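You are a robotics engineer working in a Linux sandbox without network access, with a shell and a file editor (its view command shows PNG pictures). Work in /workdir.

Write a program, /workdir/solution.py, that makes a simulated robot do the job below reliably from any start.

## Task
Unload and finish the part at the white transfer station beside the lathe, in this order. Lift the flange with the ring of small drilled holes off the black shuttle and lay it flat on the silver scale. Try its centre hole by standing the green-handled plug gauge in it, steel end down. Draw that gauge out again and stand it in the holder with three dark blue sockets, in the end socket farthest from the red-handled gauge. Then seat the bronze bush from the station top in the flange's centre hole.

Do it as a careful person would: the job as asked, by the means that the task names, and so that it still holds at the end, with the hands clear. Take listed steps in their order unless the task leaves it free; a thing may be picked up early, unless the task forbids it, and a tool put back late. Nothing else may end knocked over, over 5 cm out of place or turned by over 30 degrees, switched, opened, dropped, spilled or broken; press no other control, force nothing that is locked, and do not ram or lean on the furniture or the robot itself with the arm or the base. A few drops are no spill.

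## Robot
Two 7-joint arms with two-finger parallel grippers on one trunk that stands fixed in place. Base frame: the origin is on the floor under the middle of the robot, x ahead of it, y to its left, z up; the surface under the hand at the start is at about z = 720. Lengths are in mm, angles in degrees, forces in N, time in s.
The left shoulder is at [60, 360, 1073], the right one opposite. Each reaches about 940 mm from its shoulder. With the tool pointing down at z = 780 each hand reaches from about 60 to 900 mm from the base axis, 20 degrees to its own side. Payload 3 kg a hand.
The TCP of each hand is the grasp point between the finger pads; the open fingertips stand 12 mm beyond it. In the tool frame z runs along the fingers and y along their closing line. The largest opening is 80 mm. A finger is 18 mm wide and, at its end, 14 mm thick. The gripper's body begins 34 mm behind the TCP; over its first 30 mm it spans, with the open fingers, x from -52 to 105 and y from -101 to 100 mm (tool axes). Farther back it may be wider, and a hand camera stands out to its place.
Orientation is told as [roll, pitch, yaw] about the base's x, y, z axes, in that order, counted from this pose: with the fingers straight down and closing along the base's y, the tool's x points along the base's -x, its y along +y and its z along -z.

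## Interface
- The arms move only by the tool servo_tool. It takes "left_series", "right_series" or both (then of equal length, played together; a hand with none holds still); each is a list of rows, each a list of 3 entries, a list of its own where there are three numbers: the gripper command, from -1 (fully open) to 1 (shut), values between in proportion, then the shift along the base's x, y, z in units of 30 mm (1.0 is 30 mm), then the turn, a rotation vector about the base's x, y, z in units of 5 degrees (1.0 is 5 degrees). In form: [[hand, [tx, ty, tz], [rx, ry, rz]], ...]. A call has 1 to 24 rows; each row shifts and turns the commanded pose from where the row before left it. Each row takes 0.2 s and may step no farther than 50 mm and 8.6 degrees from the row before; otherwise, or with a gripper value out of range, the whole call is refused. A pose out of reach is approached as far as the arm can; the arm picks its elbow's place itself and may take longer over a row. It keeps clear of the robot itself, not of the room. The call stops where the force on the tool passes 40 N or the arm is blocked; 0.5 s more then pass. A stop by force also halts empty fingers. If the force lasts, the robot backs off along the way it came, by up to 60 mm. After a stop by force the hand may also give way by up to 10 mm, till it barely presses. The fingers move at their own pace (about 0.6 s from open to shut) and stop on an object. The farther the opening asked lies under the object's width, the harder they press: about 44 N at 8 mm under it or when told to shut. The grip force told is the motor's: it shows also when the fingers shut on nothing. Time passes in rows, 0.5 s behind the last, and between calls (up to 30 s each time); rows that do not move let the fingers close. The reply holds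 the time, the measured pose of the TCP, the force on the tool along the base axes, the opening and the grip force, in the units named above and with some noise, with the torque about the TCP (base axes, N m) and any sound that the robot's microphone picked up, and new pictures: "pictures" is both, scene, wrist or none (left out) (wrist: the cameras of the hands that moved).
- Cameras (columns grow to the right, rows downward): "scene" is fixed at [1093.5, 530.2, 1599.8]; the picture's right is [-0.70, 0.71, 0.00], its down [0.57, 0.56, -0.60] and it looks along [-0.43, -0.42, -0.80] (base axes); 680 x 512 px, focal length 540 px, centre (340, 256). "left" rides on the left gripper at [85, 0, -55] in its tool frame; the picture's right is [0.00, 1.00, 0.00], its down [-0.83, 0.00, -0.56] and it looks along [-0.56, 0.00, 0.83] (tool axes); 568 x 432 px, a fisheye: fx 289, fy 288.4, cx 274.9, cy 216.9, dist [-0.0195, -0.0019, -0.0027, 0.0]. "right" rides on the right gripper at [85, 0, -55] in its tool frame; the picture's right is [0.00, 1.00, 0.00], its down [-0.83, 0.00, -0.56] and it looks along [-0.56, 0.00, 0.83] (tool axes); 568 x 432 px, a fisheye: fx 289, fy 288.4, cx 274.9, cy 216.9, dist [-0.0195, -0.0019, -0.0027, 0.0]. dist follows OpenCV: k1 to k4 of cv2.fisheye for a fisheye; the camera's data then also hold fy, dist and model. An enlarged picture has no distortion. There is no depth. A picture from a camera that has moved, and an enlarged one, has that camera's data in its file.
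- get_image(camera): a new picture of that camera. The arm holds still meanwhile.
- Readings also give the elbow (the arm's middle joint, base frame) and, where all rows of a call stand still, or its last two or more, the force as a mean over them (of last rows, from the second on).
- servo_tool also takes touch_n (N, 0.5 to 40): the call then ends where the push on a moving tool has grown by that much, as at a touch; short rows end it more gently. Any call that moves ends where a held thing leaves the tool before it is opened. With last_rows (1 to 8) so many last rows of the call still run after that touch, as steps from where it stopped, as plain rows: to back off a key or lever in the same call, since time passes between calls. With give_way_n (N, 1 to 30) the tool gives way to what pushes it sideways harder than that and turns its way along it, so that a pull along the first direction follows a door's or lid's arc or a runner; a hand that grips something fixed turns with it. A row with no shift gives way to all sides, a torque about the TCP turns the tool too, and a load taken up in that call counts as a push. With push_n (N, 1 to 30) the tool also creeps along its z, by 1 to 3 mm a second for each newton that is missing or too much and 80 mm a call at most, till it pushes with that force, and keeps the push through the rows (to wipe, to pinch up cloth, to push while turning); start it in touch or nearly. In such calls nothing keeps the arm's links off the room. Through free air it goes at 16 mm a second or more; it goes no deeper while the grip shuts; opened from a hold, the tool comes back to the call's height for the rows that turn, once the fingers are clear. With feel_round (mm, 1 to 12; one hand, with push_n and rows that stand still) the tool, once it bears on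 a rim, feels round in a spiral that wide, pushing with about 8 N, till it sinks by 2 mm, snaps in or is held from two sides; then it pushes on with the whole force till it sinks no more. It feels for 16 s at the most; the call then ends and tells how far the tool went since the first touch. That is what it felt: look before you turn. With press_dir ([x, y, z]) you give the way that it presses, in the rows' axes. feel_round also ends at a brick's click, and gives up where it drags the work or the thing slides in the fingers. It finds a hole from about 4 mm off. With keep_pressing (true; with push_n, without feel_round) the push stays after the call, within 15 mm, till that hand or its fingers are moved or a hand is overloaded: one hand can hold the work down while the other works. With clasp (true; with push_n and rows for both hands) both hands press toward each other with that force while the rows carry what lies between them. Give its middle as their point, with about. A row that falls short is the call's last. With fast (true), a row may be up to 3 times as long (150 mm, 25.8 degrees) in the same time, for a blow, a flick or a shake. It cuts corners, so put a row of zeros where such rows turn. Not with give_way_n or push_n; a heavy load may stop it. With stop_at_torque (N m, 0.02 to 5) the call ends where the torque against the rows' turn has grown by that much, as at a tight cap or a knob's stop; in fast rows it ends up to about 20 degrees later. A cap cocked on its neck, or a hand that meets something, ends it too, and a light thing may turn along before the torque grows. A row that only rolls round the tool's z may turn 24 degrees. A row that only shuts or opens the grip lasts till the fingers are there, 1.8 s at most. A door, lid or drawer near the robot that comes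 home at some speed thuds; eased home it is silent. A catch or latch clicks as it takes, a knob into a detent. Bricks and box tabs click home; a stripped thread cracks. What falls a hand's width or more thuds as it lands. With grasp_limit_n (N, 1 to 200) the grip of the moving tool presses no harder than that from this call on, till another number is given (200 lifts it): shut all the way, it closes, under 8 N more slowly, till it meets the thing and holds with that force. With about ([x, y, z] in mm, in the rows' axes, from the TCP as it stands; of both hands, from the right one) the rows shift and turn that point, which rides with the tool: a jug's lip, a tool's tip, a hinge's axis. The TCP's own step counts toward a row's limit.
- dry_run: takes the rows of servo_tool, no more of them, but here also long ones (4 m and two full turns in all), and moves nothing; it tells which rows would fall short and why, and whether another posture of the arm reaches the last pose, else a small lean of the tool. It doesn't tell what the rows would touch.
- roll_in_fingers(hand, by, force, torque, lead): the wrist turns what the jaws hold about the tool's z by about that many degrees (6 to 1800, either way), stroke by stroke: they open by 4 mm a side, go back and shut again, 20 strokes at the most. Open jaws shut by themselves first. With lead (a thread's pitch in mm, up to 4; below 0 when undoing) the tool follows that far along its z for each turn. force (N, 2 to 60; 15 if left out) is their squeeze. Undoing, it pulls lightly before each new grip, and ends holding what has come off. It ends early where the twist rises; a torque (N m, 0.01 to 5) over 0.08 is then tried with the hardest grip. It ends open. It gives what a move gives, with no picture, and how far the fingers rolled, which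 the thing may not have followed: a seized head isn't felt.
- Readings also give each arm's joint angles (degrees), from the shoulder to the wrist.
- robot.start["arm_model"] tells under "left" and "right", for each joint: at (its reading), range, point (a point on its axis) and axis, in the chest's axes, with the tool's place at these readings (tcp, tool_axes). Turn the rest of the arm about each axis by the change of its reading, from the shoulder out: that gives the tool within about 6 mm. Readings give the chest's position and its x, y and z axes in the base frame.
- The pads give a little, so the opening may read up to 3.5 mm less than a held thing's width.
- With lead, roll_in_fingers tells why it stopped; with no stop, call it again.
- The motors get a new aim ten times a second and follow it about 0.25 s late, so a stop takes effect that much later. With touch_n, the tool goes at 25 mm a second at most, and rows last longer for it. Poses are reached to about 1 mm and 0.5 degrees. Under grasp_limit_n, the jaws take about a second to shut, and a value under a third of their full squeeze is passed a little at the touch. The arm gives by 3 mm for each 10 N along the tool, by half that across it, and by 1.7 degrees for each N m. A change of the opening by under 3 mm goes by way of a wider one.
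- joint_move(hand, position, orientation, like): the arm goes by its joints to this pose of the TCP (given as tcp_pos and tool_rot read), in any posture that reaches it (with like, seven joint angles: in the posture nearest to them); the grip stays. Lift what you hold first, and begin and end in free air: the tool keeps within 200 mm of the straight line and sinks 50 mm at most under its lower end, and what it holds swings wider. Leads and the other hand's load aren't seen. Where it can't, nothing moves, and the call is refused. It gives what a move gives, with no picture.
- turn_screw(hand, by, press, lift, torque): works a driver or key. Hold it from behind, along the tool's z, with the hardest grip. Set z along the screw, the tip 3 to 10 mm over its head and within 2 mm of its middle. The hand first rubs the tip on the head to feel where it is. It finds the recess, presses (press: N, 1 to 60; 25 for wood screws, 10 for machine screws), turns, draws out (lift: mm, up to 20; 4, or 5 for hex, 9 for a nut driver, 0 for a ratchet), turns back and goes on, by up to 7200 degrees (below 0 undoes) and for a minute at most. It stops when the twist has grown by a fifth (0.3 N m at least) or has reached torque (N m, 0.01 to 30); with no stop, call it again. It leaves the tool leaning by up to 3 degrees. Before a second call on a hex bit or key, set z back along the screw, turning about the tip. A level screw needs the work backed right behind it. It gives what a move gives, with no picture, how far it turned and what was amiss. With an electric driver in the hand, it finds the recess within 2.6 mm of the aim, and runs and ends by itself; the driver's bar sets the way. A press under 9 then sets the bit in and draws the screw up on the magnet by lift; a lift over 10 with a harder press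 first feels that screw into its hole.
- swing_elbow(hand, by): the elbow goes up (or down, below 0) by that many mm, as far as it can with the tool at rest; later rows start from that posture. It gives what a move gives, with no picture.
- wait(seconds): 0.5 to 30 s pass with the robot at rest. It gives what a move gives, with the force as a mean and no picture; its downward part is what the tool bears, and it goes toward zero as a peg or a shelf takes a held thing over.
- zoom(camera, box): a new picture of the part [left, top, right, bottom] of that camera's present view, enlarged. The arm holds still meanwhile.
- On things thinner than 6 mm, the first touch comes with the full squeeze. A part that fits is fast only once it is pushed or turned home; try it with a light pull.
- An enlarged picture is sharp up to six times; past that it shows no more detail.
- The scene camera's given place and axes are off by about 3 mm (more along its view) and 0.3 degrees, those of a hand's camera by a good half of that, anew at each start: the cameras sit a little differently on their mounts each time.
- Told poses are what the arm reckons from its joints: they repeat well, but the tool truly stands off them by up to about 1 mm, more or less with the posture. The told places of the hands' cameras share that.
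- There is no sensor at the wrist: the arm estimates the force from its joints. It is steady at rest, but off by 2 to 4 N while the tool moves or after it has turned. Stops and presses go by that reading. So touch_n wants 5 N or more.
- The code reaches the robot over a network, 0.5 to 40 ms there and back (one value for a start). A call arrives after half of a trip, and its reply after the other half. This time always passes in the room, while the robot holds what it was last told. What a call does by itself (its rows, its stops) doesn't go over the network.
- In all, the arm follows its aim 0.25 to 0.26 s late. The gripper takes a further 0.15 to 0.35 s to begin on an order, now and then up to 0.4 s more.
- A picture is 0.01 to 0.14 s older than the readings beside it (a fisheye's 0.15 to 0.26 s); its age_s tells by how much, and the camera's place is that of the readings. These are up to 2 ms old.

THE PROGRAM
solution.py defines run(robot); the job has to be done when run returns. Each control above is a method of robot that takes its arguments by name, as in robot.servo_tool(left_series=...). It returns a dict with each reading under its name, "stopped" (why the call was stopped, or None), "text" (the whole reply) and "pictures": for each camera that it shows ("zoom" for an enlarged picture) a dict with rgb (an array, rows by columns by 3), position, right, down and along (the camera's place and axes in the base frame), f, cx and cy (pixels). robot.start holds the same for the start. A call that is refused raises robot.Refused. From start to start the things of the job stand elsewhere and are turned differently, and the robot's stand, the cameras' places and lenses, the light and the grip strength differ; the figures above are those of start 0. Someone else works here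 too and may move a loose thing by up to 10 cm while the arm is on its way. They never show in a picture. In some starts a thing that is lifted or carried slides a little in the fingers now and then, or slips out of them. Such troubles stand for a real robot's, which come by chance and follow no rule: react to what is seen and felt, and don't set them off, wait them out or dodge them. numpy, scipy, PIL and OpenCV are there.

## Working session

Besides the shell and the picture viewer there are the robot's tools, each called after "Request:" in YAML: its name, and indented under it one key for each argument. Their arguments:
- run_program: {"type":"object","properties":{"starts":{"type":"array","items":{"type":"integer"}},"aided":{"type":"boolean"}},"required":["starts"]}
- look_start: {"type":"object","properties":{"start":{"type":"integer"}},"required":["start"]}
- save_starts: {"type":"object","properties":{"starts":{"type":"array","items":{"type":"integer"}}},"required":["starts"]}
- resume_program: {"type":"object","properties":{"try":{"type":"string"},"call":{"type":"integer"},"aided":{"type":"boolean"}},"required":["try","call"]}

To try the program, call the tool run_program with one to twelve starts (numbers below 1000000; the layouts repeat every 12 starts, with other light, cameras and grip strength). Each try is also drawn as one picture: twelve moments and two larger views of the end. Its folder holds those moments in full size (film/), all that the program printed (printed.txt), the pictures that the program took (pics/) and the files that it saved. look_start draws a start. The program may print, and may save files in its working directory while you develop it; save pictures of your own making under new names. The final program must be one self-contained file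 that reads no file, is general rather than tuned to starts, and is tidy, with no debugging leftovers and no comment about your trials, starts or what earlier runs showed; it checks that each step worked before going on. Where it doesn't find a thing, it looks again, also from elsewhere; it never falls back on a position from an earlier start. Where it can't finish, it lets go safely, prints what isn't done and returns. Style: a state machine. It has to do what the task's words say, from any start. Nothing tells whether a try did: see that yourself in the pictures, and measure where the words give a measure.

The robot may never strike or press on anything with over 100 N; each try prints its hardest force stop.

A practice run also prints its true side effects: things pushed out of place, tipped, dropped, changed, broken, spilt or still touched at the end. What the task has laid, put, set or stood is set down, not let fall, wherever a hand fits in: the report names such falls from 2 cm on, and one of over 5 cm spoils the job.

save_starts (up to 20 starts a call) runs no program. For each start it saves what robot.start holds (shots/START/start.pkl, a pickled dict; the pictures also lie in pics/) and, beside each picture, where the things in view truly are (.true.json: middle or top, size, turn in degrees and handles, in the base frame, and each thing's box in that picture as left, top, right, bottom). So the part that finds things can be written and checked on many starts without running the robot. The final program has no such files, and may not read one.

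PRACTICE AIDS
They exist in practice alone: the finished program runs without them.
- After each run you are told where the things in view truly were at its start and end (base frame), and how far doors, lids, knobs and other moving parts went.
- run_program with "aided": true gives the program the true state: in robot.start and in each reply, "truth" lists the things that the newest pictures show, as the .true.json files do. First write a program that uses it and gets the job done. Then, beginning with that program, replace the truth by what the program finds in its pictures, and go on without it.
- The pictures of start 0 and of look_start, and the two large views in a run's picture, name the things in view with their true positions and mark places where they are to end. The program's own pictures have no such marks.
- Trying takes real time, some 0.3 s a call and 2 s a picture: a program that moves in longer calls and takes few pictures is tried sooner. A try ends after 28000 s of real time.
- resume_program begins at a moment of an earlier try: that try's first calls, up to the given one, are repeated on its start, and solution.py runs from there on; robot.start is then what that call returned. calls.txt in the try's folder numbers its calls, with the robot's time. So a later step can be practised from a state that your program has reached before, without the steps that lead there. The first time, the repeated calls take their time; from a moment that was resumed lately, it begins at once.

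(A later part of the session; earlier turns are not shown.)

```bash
        self.arms = [Arm(robot, name) for name in ("left", "right")]
        self.eyes = {arm: Camera(robot, arm.name, arm) for arm in self.arms}
        self.scene = Camera(robot, "scene")
        self.bench = Bench()
        self.arm = self.arms[0]
        self.held = self.hold = None

    def other(self, arm):
        return self.arms[arm is self.arms[0]]

    def held_place(self):
        return self.arm.tool @ np.linalg.inv(self.hold)

    def blockers(self, camera):
        return [solid for arm in self.arms for solid in
                (placed(hand_solids(arm.width), arm.tool) if arm is camera.arm else arm.solids(arm.pose))]

    def behind_load(self, view):
        if not self.held:
            return view
        view = copy.copy(view)
        view.blockers = view.blockers + placed(MODELS[self.held].solids, self.held_place())
        return view

    def glance(self, camera=None):
        """Take a view, with the working hand's camera if no other is named, and learn from it."""
        camera = camera or self.eyes[self.arm]
        view = camera.take(self.blockers(camera))
        self.bench.review(self.behind_load(view), [name for name in MODELS if name != self.held])
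        return view

    def inspect(self, name, view):
        """Measure a thing close to the working hand, in a view and in an enlargement of it."""
        place = self.bench.places[name]
        detail = self.eyes[self.arm].enlarge(view, outline_points(name, place))
        views = [self.behind_load(detail)]
        fit = self.bench.track(views, name, place, reach=5)
        loose = self.bench.track(views, name, fit.frame, LOOSE, 4)
        fit = loose if loose.score > fit.score + 0.12 else fit
        if fit.score < KEEP_SCORE:
            self.bench.missing.add(name)
            raise Setback(f"the {name} is not where it was seen")
        self.bench.note(name, fit.frame, detail.grain(origin_of(place)))
        return fit.frame

    def travel(self, arm, goal, short=0.0):
        """Go to a pose by a free way, slowly where there is little room; maybe stop short of it."""
        other = self.other(arm)
        load = [load_of(self.held, self.hold)] if self.held and arm is self.arm else []
        planner = Planner(arm, self.bench.solids() + other.solids(other.pose), max(arm.width, arm.opening), *load)
        corners = planner.route(arm.aim, goal)
        if corners is None:
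            raise Setback(f"the {arm.name} arm finds no free way")
        poses = np.vstack([planner.paced(a, b) for a, b in zip(corners, corners[1:])])
        poses = poses[:np.argmax(apart(poses, goal) < short) + 1] if short else poses
        stop = arm.play([*poses, poses[-1]])
        self.check_grip()
        if stop or np.linalg.norm(arm.pose[:3] - arm.aim[:3]) > 12:
            raise Setback(f"the {arm.name} arm did not get through ({stop or 'it fell short'})")

    def check_grip(self):
        if self.held:
            least, most = HANDLING[self.held].widths
            if not least < self.arm.width < most:
                raise Dropped(f"the {self.held} is not in the fingers")

    def park(self, arm):
        pose = np.r_[arm.shoulder + [370, 90 * arm.side, 10], 0, 0, 0]
        if np.abs(arm.aim - pose).max() > 10:
            self.travel(arm, pose)

    def engage(self, arm):
        """Make this the working arm, with the other out of its way."""
        self.park(self.other(arm))
        self.arm = arm

    def nearer_arm(self, point):
        return min(self.arms, key=lambda arm: apart(arm.shoulder, point))

    def look_over(self, point, yaw=None):
        """Look down on a point from above all that stands on the station."""
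        arm, other = self.arm, self.other(self.arm)
        yaw = arm.aim[5] if yaw is None else yaw
        backs, yaws = balls(0, [0, 70, 140, 210], yaw + np.arange(-270, 271, 15), [0])[:, :2].T
        spots = np.r_[point[:2], LOOKOUT_HEIGHT] - backs[:, None] * heading(yaws)
        poses = np.c_[spots, 0 * yaws, 0 * yaws, yaws]
        room = Planner(arm, self.bench.solids() + other.solids(other.pose), FULL_OPENING).room(poses)
        costs = 3 * tightness(room) + 0.4 * backs + 0.3 * np.abs(yaws - yaw)
        if np.isfinite(costs.min()):
            self.travel(arm, poses[costs.argmin()])
        return self.glance()

    def search(self, names):
        """Look for those of the things that are missing: where they were, then all over the station."""
        points = [origin_of(self.bench.places[name]) for name in names
                  if name in self.bench.missing and name in self.bench.places]
        points += list(carry_points(self.bench.station, np.array(
            [[-400, -120, 0], [-400, 80, 0], [-100, 40, 0], [-60, -240, 0], [-400, -330, 0]])))
        for point in points:
            if not self.bench.missing.intersection(names):
                return
            self.engage(self.nearer_arm(point))
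            self.look_over(point)
            self.glance(self.scene)
        if self.bench.missing.intersection(names):
            self.park(self.arm)
            view = self.glance(self.scene)
            for point in points:
                self.bench.review(self.scene.enlarge(view, point + ring(230, 50)[:, :3]),
                                  self.bench.missing.intersection(names))
        if self.bench.missing.intersection(names):
            raise Setback(f"not found: {', '.join(sorted(self.bench.missing.intersection(names)))}")


class Job(Cell):
    """The state machine.  Each state is a method that returns the next state."""

    def __init__(self, robot):
        super().__init__(robot)
        self.steps = list(STEPS)
        self.setbacks = Counter()
        self.plan = None

    def run(self):
        state = self.survey
        while state:
            try:
                state = state()
            except (Setback, self.robot.Refused) as setback:
                print(f"Setback while going to {self.step.words}: {setback}.")
                self.setbacks[self.step] += 1
                if isinstance(setback, Dropped):
                    self.bench.note(self.held, self.held_place())
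                    self.bench.forget(self.held)
                    self.held = None
                state = self.recover if self.setbacks[self.step] <= SETBACKS_ALLOWED else self.give_up

    @property
    def step(self):
        return self.steps[0] if self.steps else STEPS[-1]

    # Choosing the hand, the hold and the resting place.

    def rests(self, spot=None):
        """Where the step's thing may come to rest, with costs; a spot is a stopover on the way."""
        places = self.bench.places
        if spot is not None:
            return spot[None], np.zeros(1)
        if self.step.support == SCALE:
            return scale_rests(places[SCALE])
        if self.step.support == HOLDER:
            return self.rests(far_socket(places[HOLDER], places[RED_GAUGE]))
        return self.rests(places[FLANGE] @ frame(UP * (BORE_MOUTH - self.step.depth)))

    def choose_rest(self, arm, hold, yaw, spot):
        thing = self.step.thing
        solids = self.bench.solids(thing, self.step.support if spot is None else None)
        planner = Planner(arm, solids, HANDLING[thing].opening, load_of(thing, hold))
        return best_turn(planner, *self.rests(spot), hold, yaw)

    def plan_move(self, place, spot=None):
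        """The best way to take the thing from a place to its support or to a spot, if there is one."""
        handling = HANDLING[self.step.thing]
        solids = self.bench.solids(self.step.thing)
        plans = []
        for arm, hold in itertools.product(self.arms, handling.holds + handling.makeshifts * (spot is not None)):
            pick = best_turn(Planner(arm, solids, handling.opening), place[None], [0], hold.tool, arm.aim[5])
            if np.isfinite(pick.cost):
                put = self.choose_rest(arm, hold.tool, pick.pose[5], spot)
                cost = pick.cost + put.cost + hold.cost + 4 * (arm is not self.arm)
                plans.append(Plan(arm, hold.tool, pick.pose, spot, cost))
        return min((plan for plan in plans if np.isfinite(plan.cost)), key=lambda plan: plan.cost, default=None)

    def free_spots(self, near):
        """Places on the open part of the station top, the roomiest first."""
        points = carry_points(self.bench.station, balls(0, range(-440, 101, 30), range(-335, -109, 25), [0])[:, :3])
        room = np.min([solid.distance(points + UP * height) for solid in self.bench.solids(self.step.thing)[1:]
                       for height in (5, 45)], axis=0)
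        order = np.argsort(0.02 * apart(points, near) - room.clip(max=70))
        return frame(points[order[room[order] > 28]][:25])

    def make_plan(self):
        place = self.bench.places[self.step.thing]
        plan = self.plan_move(place)
        if plan:
            return plan
        if self.step.thing != FLANGE:
            options = []
            for spot in self.free_spots(origin_of(place)):
                onward = self.plan_move(spot)
                plan = onward and self.plan_move(place, spot)
                if plan:
                    options.append(plan._replace(cost=plan.cost + onward.cost))
                if len(options) == 4:
                    break
            if options:
                return min(options, key=lambda plan: plan.cost)
        self.bench.missing.add(self.step.thing)
        raise Setback(f"no hand can take the {self.step.thing} there")

    # The states.

    def survey(self):
        """Find the station and the things on it."""
        cameras = [self.scene, *self.eyes.values()]
        views = [camera.view(camera.first, self.blockers(camera)) for camera in cameras]
        for arm, yaw in itertools.product(self.arms, (-20, 15, -55)):
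            if self.bench.find_station(views):
                break
            self.engage(arm)
            self.travel(arm, np.r_[arm.shoulder + 520 * heading(yaw * arm.side) + 30 * UP, 0, 0, yaw * arm.side])
            views = [camera.take(self.blockers(camera)) for camera in (self.scene, self.eyes[arm])]
        if self.bench.station is None:
            print("The station was not found.")
            return self.give_up
        middle = carry_points(self.bench.station, np.array([[-260.0, -100.0, 0.0]]))[0]
        self.engage(self.nearer_arm(middle))
        overview = self.look_over(middle, bearing(self.bench.station[:3, 0]) - 90 * self.arm.side)
        fit = self.bench.fit_station([overview, *views[1:]], STANDING)
        if fit.score > KEEP_SCORE:
            self.bench.station = fit.frame
        self.scene.correct(self.bench.station, self.bench.fit_station(views[:1], (8, 8, 8, 0, 0, 0)))
        for view in views[::-1]:
            self.bench.review(view, [name for name in MODELS if name in self.bench.missing])
        return self.locate

    def locate(self):
        """See where the step's things are now, and choose a hand."""
        needed = [self.step.thing, self.step.support] + [RED_GAUGE] * (self.step.support == HOLDER)
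        self.search(needed)
        self.plan = self.make_plan()
        self.engage(self.plan.arm)
        if apart(self.arm.pose, self.plan.pose) > 60:
            self.look_over(origin_of(self.bench.places[self.step.thing]), self.plan.pose[5])
            self.search(needed)
            self.plan = self.make_plan()
            self.engage(self.plan.arm)
        return self.approach

    def approach(self):
        """Bring the open fingers over the thing, and measure it from there."""
        thing, arm, plan = self.step.thing, self.arm, self.plan
        arm.opening = HANDLING[thing].opening
        self.travel(arm, raised(plan.pose, HOVER))
        expected = frame_of(plan.pose) @ np.linalg.inv(plan.hold)
        seen = self.inspect(thing, self.glance())
        place = frame(origin_of(seen), swing(axis_of(expected), axis_of(seen)) @ expected[:3, :3])
        pose = arm.poses(place @ plan.hold)
        planner = Planner(arm, self.bench.solids(thing), arm.opening)
        if planner.length(pose, plan.pose) > 20 or planner.room(planner.line(arm.aim, pose)).min() < 2:
            raise Setback(f"the {thing} or something near it has moved")
        self.plan = plan._replace(pose=pose)
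        return self.grip

    def grip(self):
        """Lower the fingers round the thing, shut them and lift it."""
        thing, arm, pose = self.step.thing, self.arm, self.plan.pose
        place = self.bench.places[thing]
        way_in = axis_of(place) if thing == FLANGE else UP
        above = shifted(pose, way_in * (28 if thing == FLANGE else 15))
        stop = arm.slide(shifted(pose, way_in * (HOVER - 5))) or arm.settle(above)
        if stop or (arm.feel(pose) > 3 and arm.feel(pose, 14) > 3):
            raise Setback(f"the fingers met something before they were round the {thing}")
        arm.settle(pose)
        arm.set_fingers(0.0)
        self.held, self.hold = thing, self.plan.hold
        self.bench.forget(thing)
        self.check_grip()
        stop = arm.slide(raised(arm.aim, HOVER + 5), pace=4)
        self.check_grip()
        if stop:
            raise Setback(f"the {thing} did not come free")
        return self.carry

    def carry(self):
        """Bring the thing over its resting place, with a look ahead on the way."""
        for short in (150.0, 0.0):
            goal = raised(self.choose_rest(self.arm, self.hold, self.arm.aim[5], self.plan.spot).pose, HOVER + 5)
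            self.travel(self.arm, goal, short)
            if short:
                self.glance(self.scene)
                self.measure_hold(self.glance())
        return self.align

    def measure_hold(self, view):
        """See how the thing sits in the fingers."""
        self.check_grip()
        place = self.held_place()
        views = [view if self.held == FLANGE else self.eyes[self.arm].enlarge(view, outline_points(self.held, place))]
        fit = self.bench.track(views, self.held, place, (3, 3, 0, 0, 0, 8), 4)
        loose = self.bench.track(views, self.held, place, LOOSE, 8)
        fit = loose if loose.score > fit.score + 0.08 else fit
        if fit.score > KEEP_SCORE:
            place = frame(origin_of(fit.frame), swing(axis_of(place), axis_of(fit.frame)) @ place[:3, :3])
            self.hold = np.linalg.inv(place) @ self.arm.tool

    def align(self):
        """Line the thing up just over its resting place, by sight."""
        arm, spot = self.arm, self.plan.spot
        depth = self.step.depth if spot is None else 0.0
        for _ in range(4):
            view = self.glance()
            self.measure_hold(view)
            if depth:
                self.inspect(self.step.support, view)
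            else:
                self.glance(self.scene)
            choice = self.choose_rest(arm, self.hold, arm.aim[5], spot)
            place = self.held_place()
            rest = frame(origin_of(choice.rest), swing(axis_of(place), UP) @ place[:3, :3])
            self.rest = rest
            goal = raised(arm.poses(rest @ self.hold), depth + 5)
            miss = np.linalg.norm(goal[:3] - arm.pose[:3])
            if apart(origin_of(rest), origin_of(place)) > 25:
                raise Setback(f"the {self.step.support} has moved")
            arm.settle(goal)
            if miss < 2 or not depth:
                break
        return self.lower

    def lower(self):
        """Lower the thing until it bears on its support."""
        arm = self.arm
        depth = self.step.depth if self.plan.spot is None else 0.0
        home = arm.poses(self.rest @ self.hold)
        arm.feel(raised(arm.aim, home[2] - 8 - arm.aim[2]))
        self.check_grip()
        if depth and arm.pose[2] - home[2] > depth - 8:
            arm.press(10, feel_round=5)
            arm.feel(raised(arm.aim, home[2] - 8 - arm.aim[2]))
            self.check_grip()
        if arm.pose[2] - home[2] > max(depth - 10, 6):
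            raise Setback(f"the {self.held} does not go down")
        return self.release

    def release(self):
        """Let go, and draw the fingers clear."""
        arm, thing = self.arm, self.held
        arm.set_fingers(HANDLING[thing].opening)
        self.held = None
        self.bench.note(thing, self.rest)
        if thing == BUSH and self.plan.spot is None:
            return self.press_home
        arm.slide(raised(arm.aim, HOVER), pace=5)
        return self.verify if self.plan.spot is None else self.locate

    def press_home(self):
        """Push the bush down with the fingertips until its collar bears."""
        arm = self.arm
        arm.slide(raised(arm.aim, 20), pace=5)
        arm.set_fingers(12.0)
        tip = carry_points(arm.tool, FINGERTIP * UP[None])[0]
        arm.slide(shifted(arm.aim, (origin_of(self.rest) - tip) * [1, 1, 0]))
        arm.feel(raised(arm.aim, -30), 14)
        arm.slide(raised(arm.aim, HOVER))
        arm.set_fingers(FULL_OPENING)
        return self.verify

    def is_done(self, step):
        places = self.bench.places
        place = places[step.thing]
        if step.support == SCALE:
            foot = origin_of(np.linalg.inv(places[SCALE]) @ place)
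            return slant(axis_of(place)) < 4 and abs(foot[2] - SCALE_TOP) < 6 and scale_margin(foot) > -14
        seat = (far_socket(places[HOLDER], places[RED_GAUGE]) if step.support == HOLDER
                else places[FLANGE] @ frame(UP * (BORE_MOUTH - step.depth)))
        miss = origin_of(place) - origin_of(seat)
        return slant(axis_of(place)) < 8 and np.hypot(*miss[:2]) < 6 and abs(miss[2]) < 6

    def verify(self):
        """Check that the thing stands by itself where it should."""
        step = self.step
        self.robot.wait(seconds=1.5)
        view = self.look_over(origin_of(self.rest)) if step.thing == FLANGE else self.glance()
        self.inspect(step.thing, view)
        if not self.is_done(step):
            raise Setback(f"the {step.thing} does not rest where it should")
        if step.thing == FLANGE:
            place, scale = self.bench.places[FLANGE], origin_of(self.bench.places[SCALE])
            plan = self.plan_move(place)
            if plan and not self.setbacks["centre"]:
                better = self.choose_rest(plan.arm, plan.hold, plan.pose[5], None).rest
                if apart(origin_of(better), scale) < apart(origin_of(place), scale) - 25:
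                    self.setbacks["centre"] += 1
                    return self.locate
        print(f"Done: {step.words}.")
        self.steps.pop(0)
        return self.locate if self.steps else self.finish

    def recover(self):
        """Back off upward, and take the step up again."""
        arm = self.arm
        if not self.held:
            arm.set_fingers(max(arm.opening, HANDLING[self.step.thing].opening))
        planner = Planner(arm, self.bench.solids(*MODELS), arm.width)
        if planner.room(planner.line(raised(arm.aim, 20), raised(arm.aim, HOVER))).min() > 0:
            arm.slide(raised(arm.aim, HOVER))
        return self.carry if self.held else self.locate

    def finish(self):
        self.look_over(origin_of(self.bench.places[FLANGE]))
        self.park(self.arm)
        print("The job is done.")

    def give_up(self):
        print("Not done: " + "; ".join(step.words for step in self.steps) + ".")


def run(robot):
    Job(robot).run()
E
cat > debug.py <<'E'


# ================= development wrapper
import pickle, time, functools, traceback
np.set_printoptions(precision=1,suppress=True,linewidth=200)
NAMES={FLANGE:'drilled flange',SCALE:'parts scale',HOLDER:'gauge holder',RED_GAUGE:'red plug gauge',GAUGE:'green plug gauge',BUSH:'bronze bush'}
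HALF={FLANGE:16,SCALE:9,HOLDER:16.5,RED_GAUGE:57.5,GAUGE:57.5,BUSH:14}
class Spy:
    def __init__(s,r):
        s.r=r; s.start=r.start; s.Refused=r.Refused; s.T={}; s.n=0; s.clock=0; s.fresh=set(); s.eat(r.start)
    def eat(s,rep):
        if rep.get('truth'): s.fresh=set()
        for t in rep.get('truth') or []:
            o=s.T.get(t['name']); s.fresh.add(t['name'])
            if o and 'centre' in t and np.abs(np.subtract(t['centre'],o['centre'])).max()>2.5 and t['name']!=NAMES.get(JOB and JOB.held) and 'tare' not in t['name']:
                print('      TRUTH moved',t['name'],o['centre'],'->',t['centre'],'tilt',t.get('tilt'))
            s.T[t['name']]=t
    def __getattr__(s,k):
        f=getattr(s.r,k)
        def g(**kw):
            rep=f(**kw); s.n+=1; s.eat(rep); s.clock=rep.get('clock',s.clock)
            for p in (rep.get('pictures') or {}).values(): p['call']=s.n
            if k=='servo_tool':
                h='left' if 'left_series' in kw else 'right'; o={a:b for a,b in kw.items() if 'series' not in a}
                snd=[l for l in rep['text'].split('\n') if 'sound' in l or 'heard' in l or 'first touch' in l]
                if rep['stopped'] or o or snd: print('      #%d'%s.n,h,o,rep[h+'_tcp_pos'],rep[h+'_tool_rot'],'F',rep[h+'_contact_force'],'w',rep[h+'_width'],(rep['stopped'] or '')[:100],snd or '')
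            return rep
        return g
JOB=None; LOG=[]
def versus(name,place):
    t=JOB.robot.T.get(NAMES[name]); c=carry_points(place,UP[None]*HALF[name])[0]
    return '%s %s tilt %.1f'%(name,c,slant(axis_of(place)))+(' err %s true tilt %s%s'%(c-t['centre'],t['tilt'],'' if NAMES[name] in JOB.robot.fresh else ' (old)') if t else '')
def wrapm(cls,name,after=None,before=None):
    f=getattr(cls,name)
    @functools.wraps(f)
    def g(self,*a,**k):
        b=before(self,*a,**k) if before else None
        t=time.process_time(); r=f(self,*a,**k)
        if after: after(self,r,b,time.process_time()-t,*a,**k)
        return r
    setattr(cls,name,g)
def snapshot(j):
    return dict(bench=copy.deepcopy(j.bench.__dict__),arms=[{k:v for k,v in a.__dict__.items() if k in('aim','pose','tool','width','opening')} for a in j.arms],cams=[(c.cast,c.offset.copy()) for c in [j.scene,*j.eyes.values()]],arm=j.arms.index(j.arm),steps=[STEPS.index(x) for x in j.steps],plan=j.plan and (j.arms.index(j.plan.arm),*j.plan[1:]),rest={k:copy.deepcopy(v) for k,v in j.__dict__.items() if isinstance(v,(np.ndarray,str,int,float,type(None))) and k!='plan'})
def state_hook(nm):
    def b(self):
        print('== #%d t=%.0f cpu=%.0f %s [%s -> %s] %s at %s'%(self.robot.n,self.robot.clock,time.process_time(),nm,self.step.thing,self.step.support,self.arm.name,self.arm.pose),'w',self.arm.width)
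        LOG.append(('state',self.robot.n,nm,snapshot(self),dict(self.robot.T)))
    return b
for nm in 'survey locate approach grip lift carry align lower release press_home verify recover finish give_up'.split():
    if hasattr(Job,nm): wrapm(Job,nm,before=state_hook(nm))
def _rev(self,r,b,t,view,names):
    ch=[n for n in self.places if n not in b[0] or self.places[n] is not b[0][n]]
    for n in ch:
        t_=JOB.robot.T.get(NAMES[n]); e=np.linalg.norm(carry_points(self.places[n],UP[None]*HALF[n])[0]-t_['centre']) if t_ else 0
        if n not in b[0] or np.linalg.norm(origin_of(self.places[n])-origin_of(b[0][n]))>5 or e>5: print('    review #%s: %s g%.1f'%(view.call,versus(n,self.places[n]),self.grains[n]))
    if self.missing-b[1]: print('    review #%s: now missing'%view.call,self.missing-b[1])
    if t>6: print('    review took %.1f'%t)
wrapm(Bench,'review',_rev,lambda self,*a:(dict(self.places),set(self.missing)))
TR=[]
wrapm(Bench,'track',lambda self,r,b,t,*a,**k:TR.append(round(r.score,2)))
wrapm(Cell,'inspect',lambda self,r,b,t,n,v:print('    inspect #%d'%self.robot.n,versus(n,r),TR),lambda *a:TR.clear())
wrapm(Job,'measure_hold',lambda self,r,b,t,*a:print('    hold #%d'%self.robot.n,pose_of(self.hold),versus(self.held,self.held_place()),TR),lambda *a:TR.clear())
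wrapm(Job,'make_plan',lambda self,r,b,t:print('    plan',r.arm.name,'hold',pose_of(r.hold),'pose',r.pose,'spot',None if r.spot is None else origin_of(r.spot),'cost %.1f (%.1fs)'%(r.cost,t)))
wrapm(Planner,'route',lambda self,r,b,t,*a:print('    route',self.build.name,r and ' '.join(str(np.rint(c).astype(int).tolist()) for c in r[1:]),'room %.0f'%min(self.room(self.line(a,b)).min() for a,b in zip(r,r[1:])) if r else '','(%.1fs)'%t))
def _view(self,r,b,t,picture,blockers=()):
    r.call=picture.get('call',0)
    if JOB: LOG.append(('view',r.call,self.name,{**{k:v for k,v in picture.items() if k!='rgb'},'png':cv2.imencode('.png',picture['rgb'])[1]},snapshot(JOB),{k:JOB.robot.T[k] for k in JOB.robot.fresh}))
wrapm(Camera,'view',_view)
def run(robot):
    global JOB
    JOB=Job(Spy(robot))
    try: JOB.run()
    except Exception: print(traceback.format_exc())
    finally:
        pickle.dump(({k:v for k,v in robot.start.items()},LOG),open('log.pkl','wb'))
        print('cpu %.0f'%time.process_time())
E
cat > build.sh <<'E'
#!/bin/bash
# build.sh [final]
cd /workdir/dev
if [ "$1" = final ]; then cat src/*.py > ../solution.py; else cat src/*.py debug.py "$@" > ../solution.py; fi
python3 -m py_compile ../solution.py; git add -A src debug.py >/dev/null 2>&1; git commit -qm build >/dev/null 2>&1; wc -l ../solution.py
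E
chmod +x build.sh
python3 - <<'E'
from rep import rep
rep(50,'''    def route(self''','''    def paced(self, a, b):
        """A pose for each row from a to b: close together at the ends and where room is tight."""
        poses = self.line(a, b)
        from_ends = np.minimum(self.length(a, poses), self.length(b, poses))
        pace = np.clip(np.minimum(0.5 * self.room(poses), 8 + 0.5 * from_ends), 9, 30)
        rows = np.maximum(self.length(poses[0], poses[1]) / pace[1:], np.abs(poses[1] - poses[0])[3:].sum() / 7.5)
        clock = np.r_[0, np.cumsum(rows + 1e-6)]
        shares = np.interp(np.linspace(0, clock[-1], int(clock[-1]) + 2), clock, np.linspace(0, 1, len(poses)))
        return a + np.r_[shares[1:], 1][:, None] * (b - a)

    def route(self''')
E
bash build.sh
cat > sim.py <<'E'
"""kinematic rehearsal of the planner on true layouts (no pictures)"""
from lib import *
import lib
np.set_printoptions(precision=0)
class R:
    Refused=KeyError
    def __init__(s,st): s.start=st
def mkjob(s):
    j=Job(R(start(s))); j.bench.station=sframe(s); T=truth2(s)
    if s==10:
        T['gauge holder']=dict(name='',centre=[328,-8,736.5],yaw=-90,tilt=0,size=[0,0,33]); T['red plug gauge']=dict(name='',centre=[328,-66,785.5],yaw=0,tilt=0,size=[0,0,115])
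    for n in MODELS: j.bench.note(n,tframe(T[NAMES[n]]))
    return j
def play(self,poses,**k):
    self.aim=self.pose=poses[-1]; self.tool=frame_of(self.pose); lib.ROWS+=len(poses)
Arm.play=play; Cell.glance=lambda *a:None; Cell.check_grip=lambda s:None; lib.ROWS=0
r0=Planner.route
VERB=True
def route(self,a,b):
    t=time.time(); r=r0(self,a,b)
    if VERB and (not r or len(r)>2): print('        route',self.build.name,r and ' '.join(str(np.rint(c).astype(int).tolist()) for c in r),'room %.0f'%min(self.room(self.line(a,b)).min() for a,b in zip(r,r[1:])) if r else '','(%.1fs)'%(time.time()-t))
    return r
Planner.route=route
def rehearse(j):
    middle = carry_points(j.bench.station, np.array([[-260.0, -100.0, 0.0]]))[0]
    j.engage(j.nearer_arm(middle)); j.look_over(middle, bearing(j.bench.station[:3, 0]) - 90 * j.arm.side)
    again=0
    while j.steps:
        th=j.step.thing; t=time.time(); p=j.plan=j.make_plan(); t=time.time()-t; j.engage(p.arm); a=j.arm
        c=j.choose_rest(a,p.hold,p.pose[5],p.spot); off=apart(origin_of(c.rest),origin_of(j.bench.places[SCALE]))
        if VERB: print('  ',th,a.name,'hold',pose_of(p.hold)[[1,4]],'pick',p.pose,'put',c.pose,'slack',a.posture(np.array([p.pose,c.pose])).slack,'cost %.0f put %.0f'%(p.cost,c.cost),'SPOT' if p.spot is not None else '','off %.0f'%off if th==FLANGE else '','%.1fs'%t)
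        a.width=a.opening=HANDLING[th].opening
        if apart(a.pose,p.pose)>60: j.look_over(origin_of(j.bench.places[th]),p.pose[5])
        j.travel(a,raised(p.pose,HOVER)); j.held,j.hold=th,p.hold; j.bench.forget(th); a.opening=0; a.width=HANDLING[th].widths[1]-2
        a.play([raised(p.pose,HOVER+5)]); j.travel(a,raised(c.pose,HOVER+5)); j.held=None; j.bench.note(th,frame(origin_of(c.rest))); a.width=a.opening=HANDLING[th].opening
        if th==FLANGE and not again:
            again=1; p=j.plan_move(c.rest)
            if p and apart(origin_of(j.choose_rest(p.arm,p.hold,p.pose[5],None).rest),origin_of(j.bench.places[SCALE]))<off-25: continue
        elif p.spot is not None: continue
        j.steps.pop(0)
if __name__=='__main__':
    for s in map(int,sys.argv[1:]):
        print('layout',s); lib.ROWS=0
        try: rehearse(mkjob(s))
        except Setback as e: print('   SETBACK',e)
        print('   rows',lib.ROWS)
E
(python3 sim.py 0 1 2 3 4 5 > o1.txt 2>&1 &  python3 sim.py 6 7 8 9 10 11 > o2.txt 2>&1; wait); cat o1.txt o2.txt | grep -v ' route'; head -22 o1.txt | grep route
```

```text
1608 ../solution.py
layout 0
   flange left hold [-52.   0.] pick [770. 345. 802.  -0. -15. -45.] put [ 825.  165.  758.    0.    0. -105.] slack [20.  9.] cost 108 put 83  off 30 0.3s
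   SETBACK no hand can take the green gauge there
   rows 80
layout 1
   flange left hold [-52.   0.] pick [788. 150. 802.   0. -15. -90.] put [ 716.  -81.  758.    0.    0. -126.] slack [39.  9.] cost 112 put 87  off 32 0.3s
   flange right hold [-52.   0.] pick [ 757. -163.  758.    0.    0.    0.] put [ 787. -182.  758.    0.    0.    4.] slack [35. 39.] cost 29 put 1  off 0 0.5s
   SETBACK no hand can take the green gauge there
   rows 164
layout 2
   flange left hold [-52.   0.] pick [788.  50. 802.   0. -15. -90.] put [ 706. -100.  758.    0.    0. -125.] slack [30.  6.] cost 225 put 194  off 81 0.2s
   flange right hold [-52.   0.] pick [ 748. -181.  758.    0.    0.   -0.] put [ 801. -245.  758.    0.    0.    5.] slack [32. 39.] cost 29 put 1  off 0 0.3s
   SETBACK no hand can take the green gauge there
   rows 201
layout 3
   flange left hold [-52.   0.] pick [734. 310. 802.  -0. -15. -45.] put [ 815.  121.  758.    0.    0. -112.] slack [15.  7.] cost 79 put 54  off 13 0.3s
   SETBACK no hand can take the green gauge there
   rows 101
layout 4
   flange right hold [-52.   0.] pick [ 842. -300.  802.    0.   15.   90.] put [ 679. -558.  758.    0.    0.   82.] slack [14. 24.] cost 27 put 2  off 0 0.2s
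   SETBACK no hand can take the green gauge there
   rows 94
layout 5
   flange right hold [52.  0.] pick [ 738. -300.  802.    0.   15.   90.] put [ 739. -555.  758.    0.    0.   99.] slack [37. 32.] cost 36 put 11  off 0 0.3s
   SETBACK no hand can take the green gauge there
   rows 93
layout 6
   flange left hold [-52.   0.] pick [734. 310. 802.  -0. -15. -45.] put [ 832.  180.  758.    0.    0. -104.] slack [15.  6.] cost 54 put 29  off 0 0.3s
   SETBACK no hand can take the green gauge there
   rows 83
layout 7
   flange left hold [-52.   0.] pick [734. 310. 802.  -0. -15. -45.] put [ 828.  175.  758.    0.    0. -101.] slack [15.  9.] cost 150 put 125  off 52 0.3s
   SETBACK no hand can take the green gauge there
   rows 85
layout 8
   flange left hold [-52.   0.] pick [788. 150. 802.   0. -15. -90.] put [ 713.  -81.  758.    0.    0. -124.] slack [39. 11.] cost 44 put 19  off 0 0.3s
   SETBACK no hand can take the green gauge there
   rows 82
layout 9
   flange left hold [-52.   0.] pick [734. 310. 802.  -0. -15. -45.] put [769.  69. 758.   0.   0. -52.] slack [15. 32.] cost 26 put 1  off 0 0.3s
   SETBACK no hand can take the green gauge there
   rows 89
layout 10
   flange left hold [-52.   0.] pick [788. 150. 802.   0. -15. -90.] put [665. -41. 758.   0.   0. -91.] slack [39. 35.] cost 25 put 0  off 0 0.3s
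   SETBACK no hand can take the green gauge there
   rows 80
layout 11
   flange left hold [-52.   0.] pick [788. 150. 802.   0. -15. -90.] put [ 726.  -62.  758.    0.    0. -126.] slack [39. 11.] cost 121 put 96  off 38 0.3s
   flange right hold [-52.   0.] pick [ 767. -144.  758.    0.    0.    0.] put [ 802. -167.  758.    0.    0.    4.] slack [37. 33.] cost 29 put 1  off 0 0.5s
   SETBACK no hand can take the green gauge there
   rows 163
```

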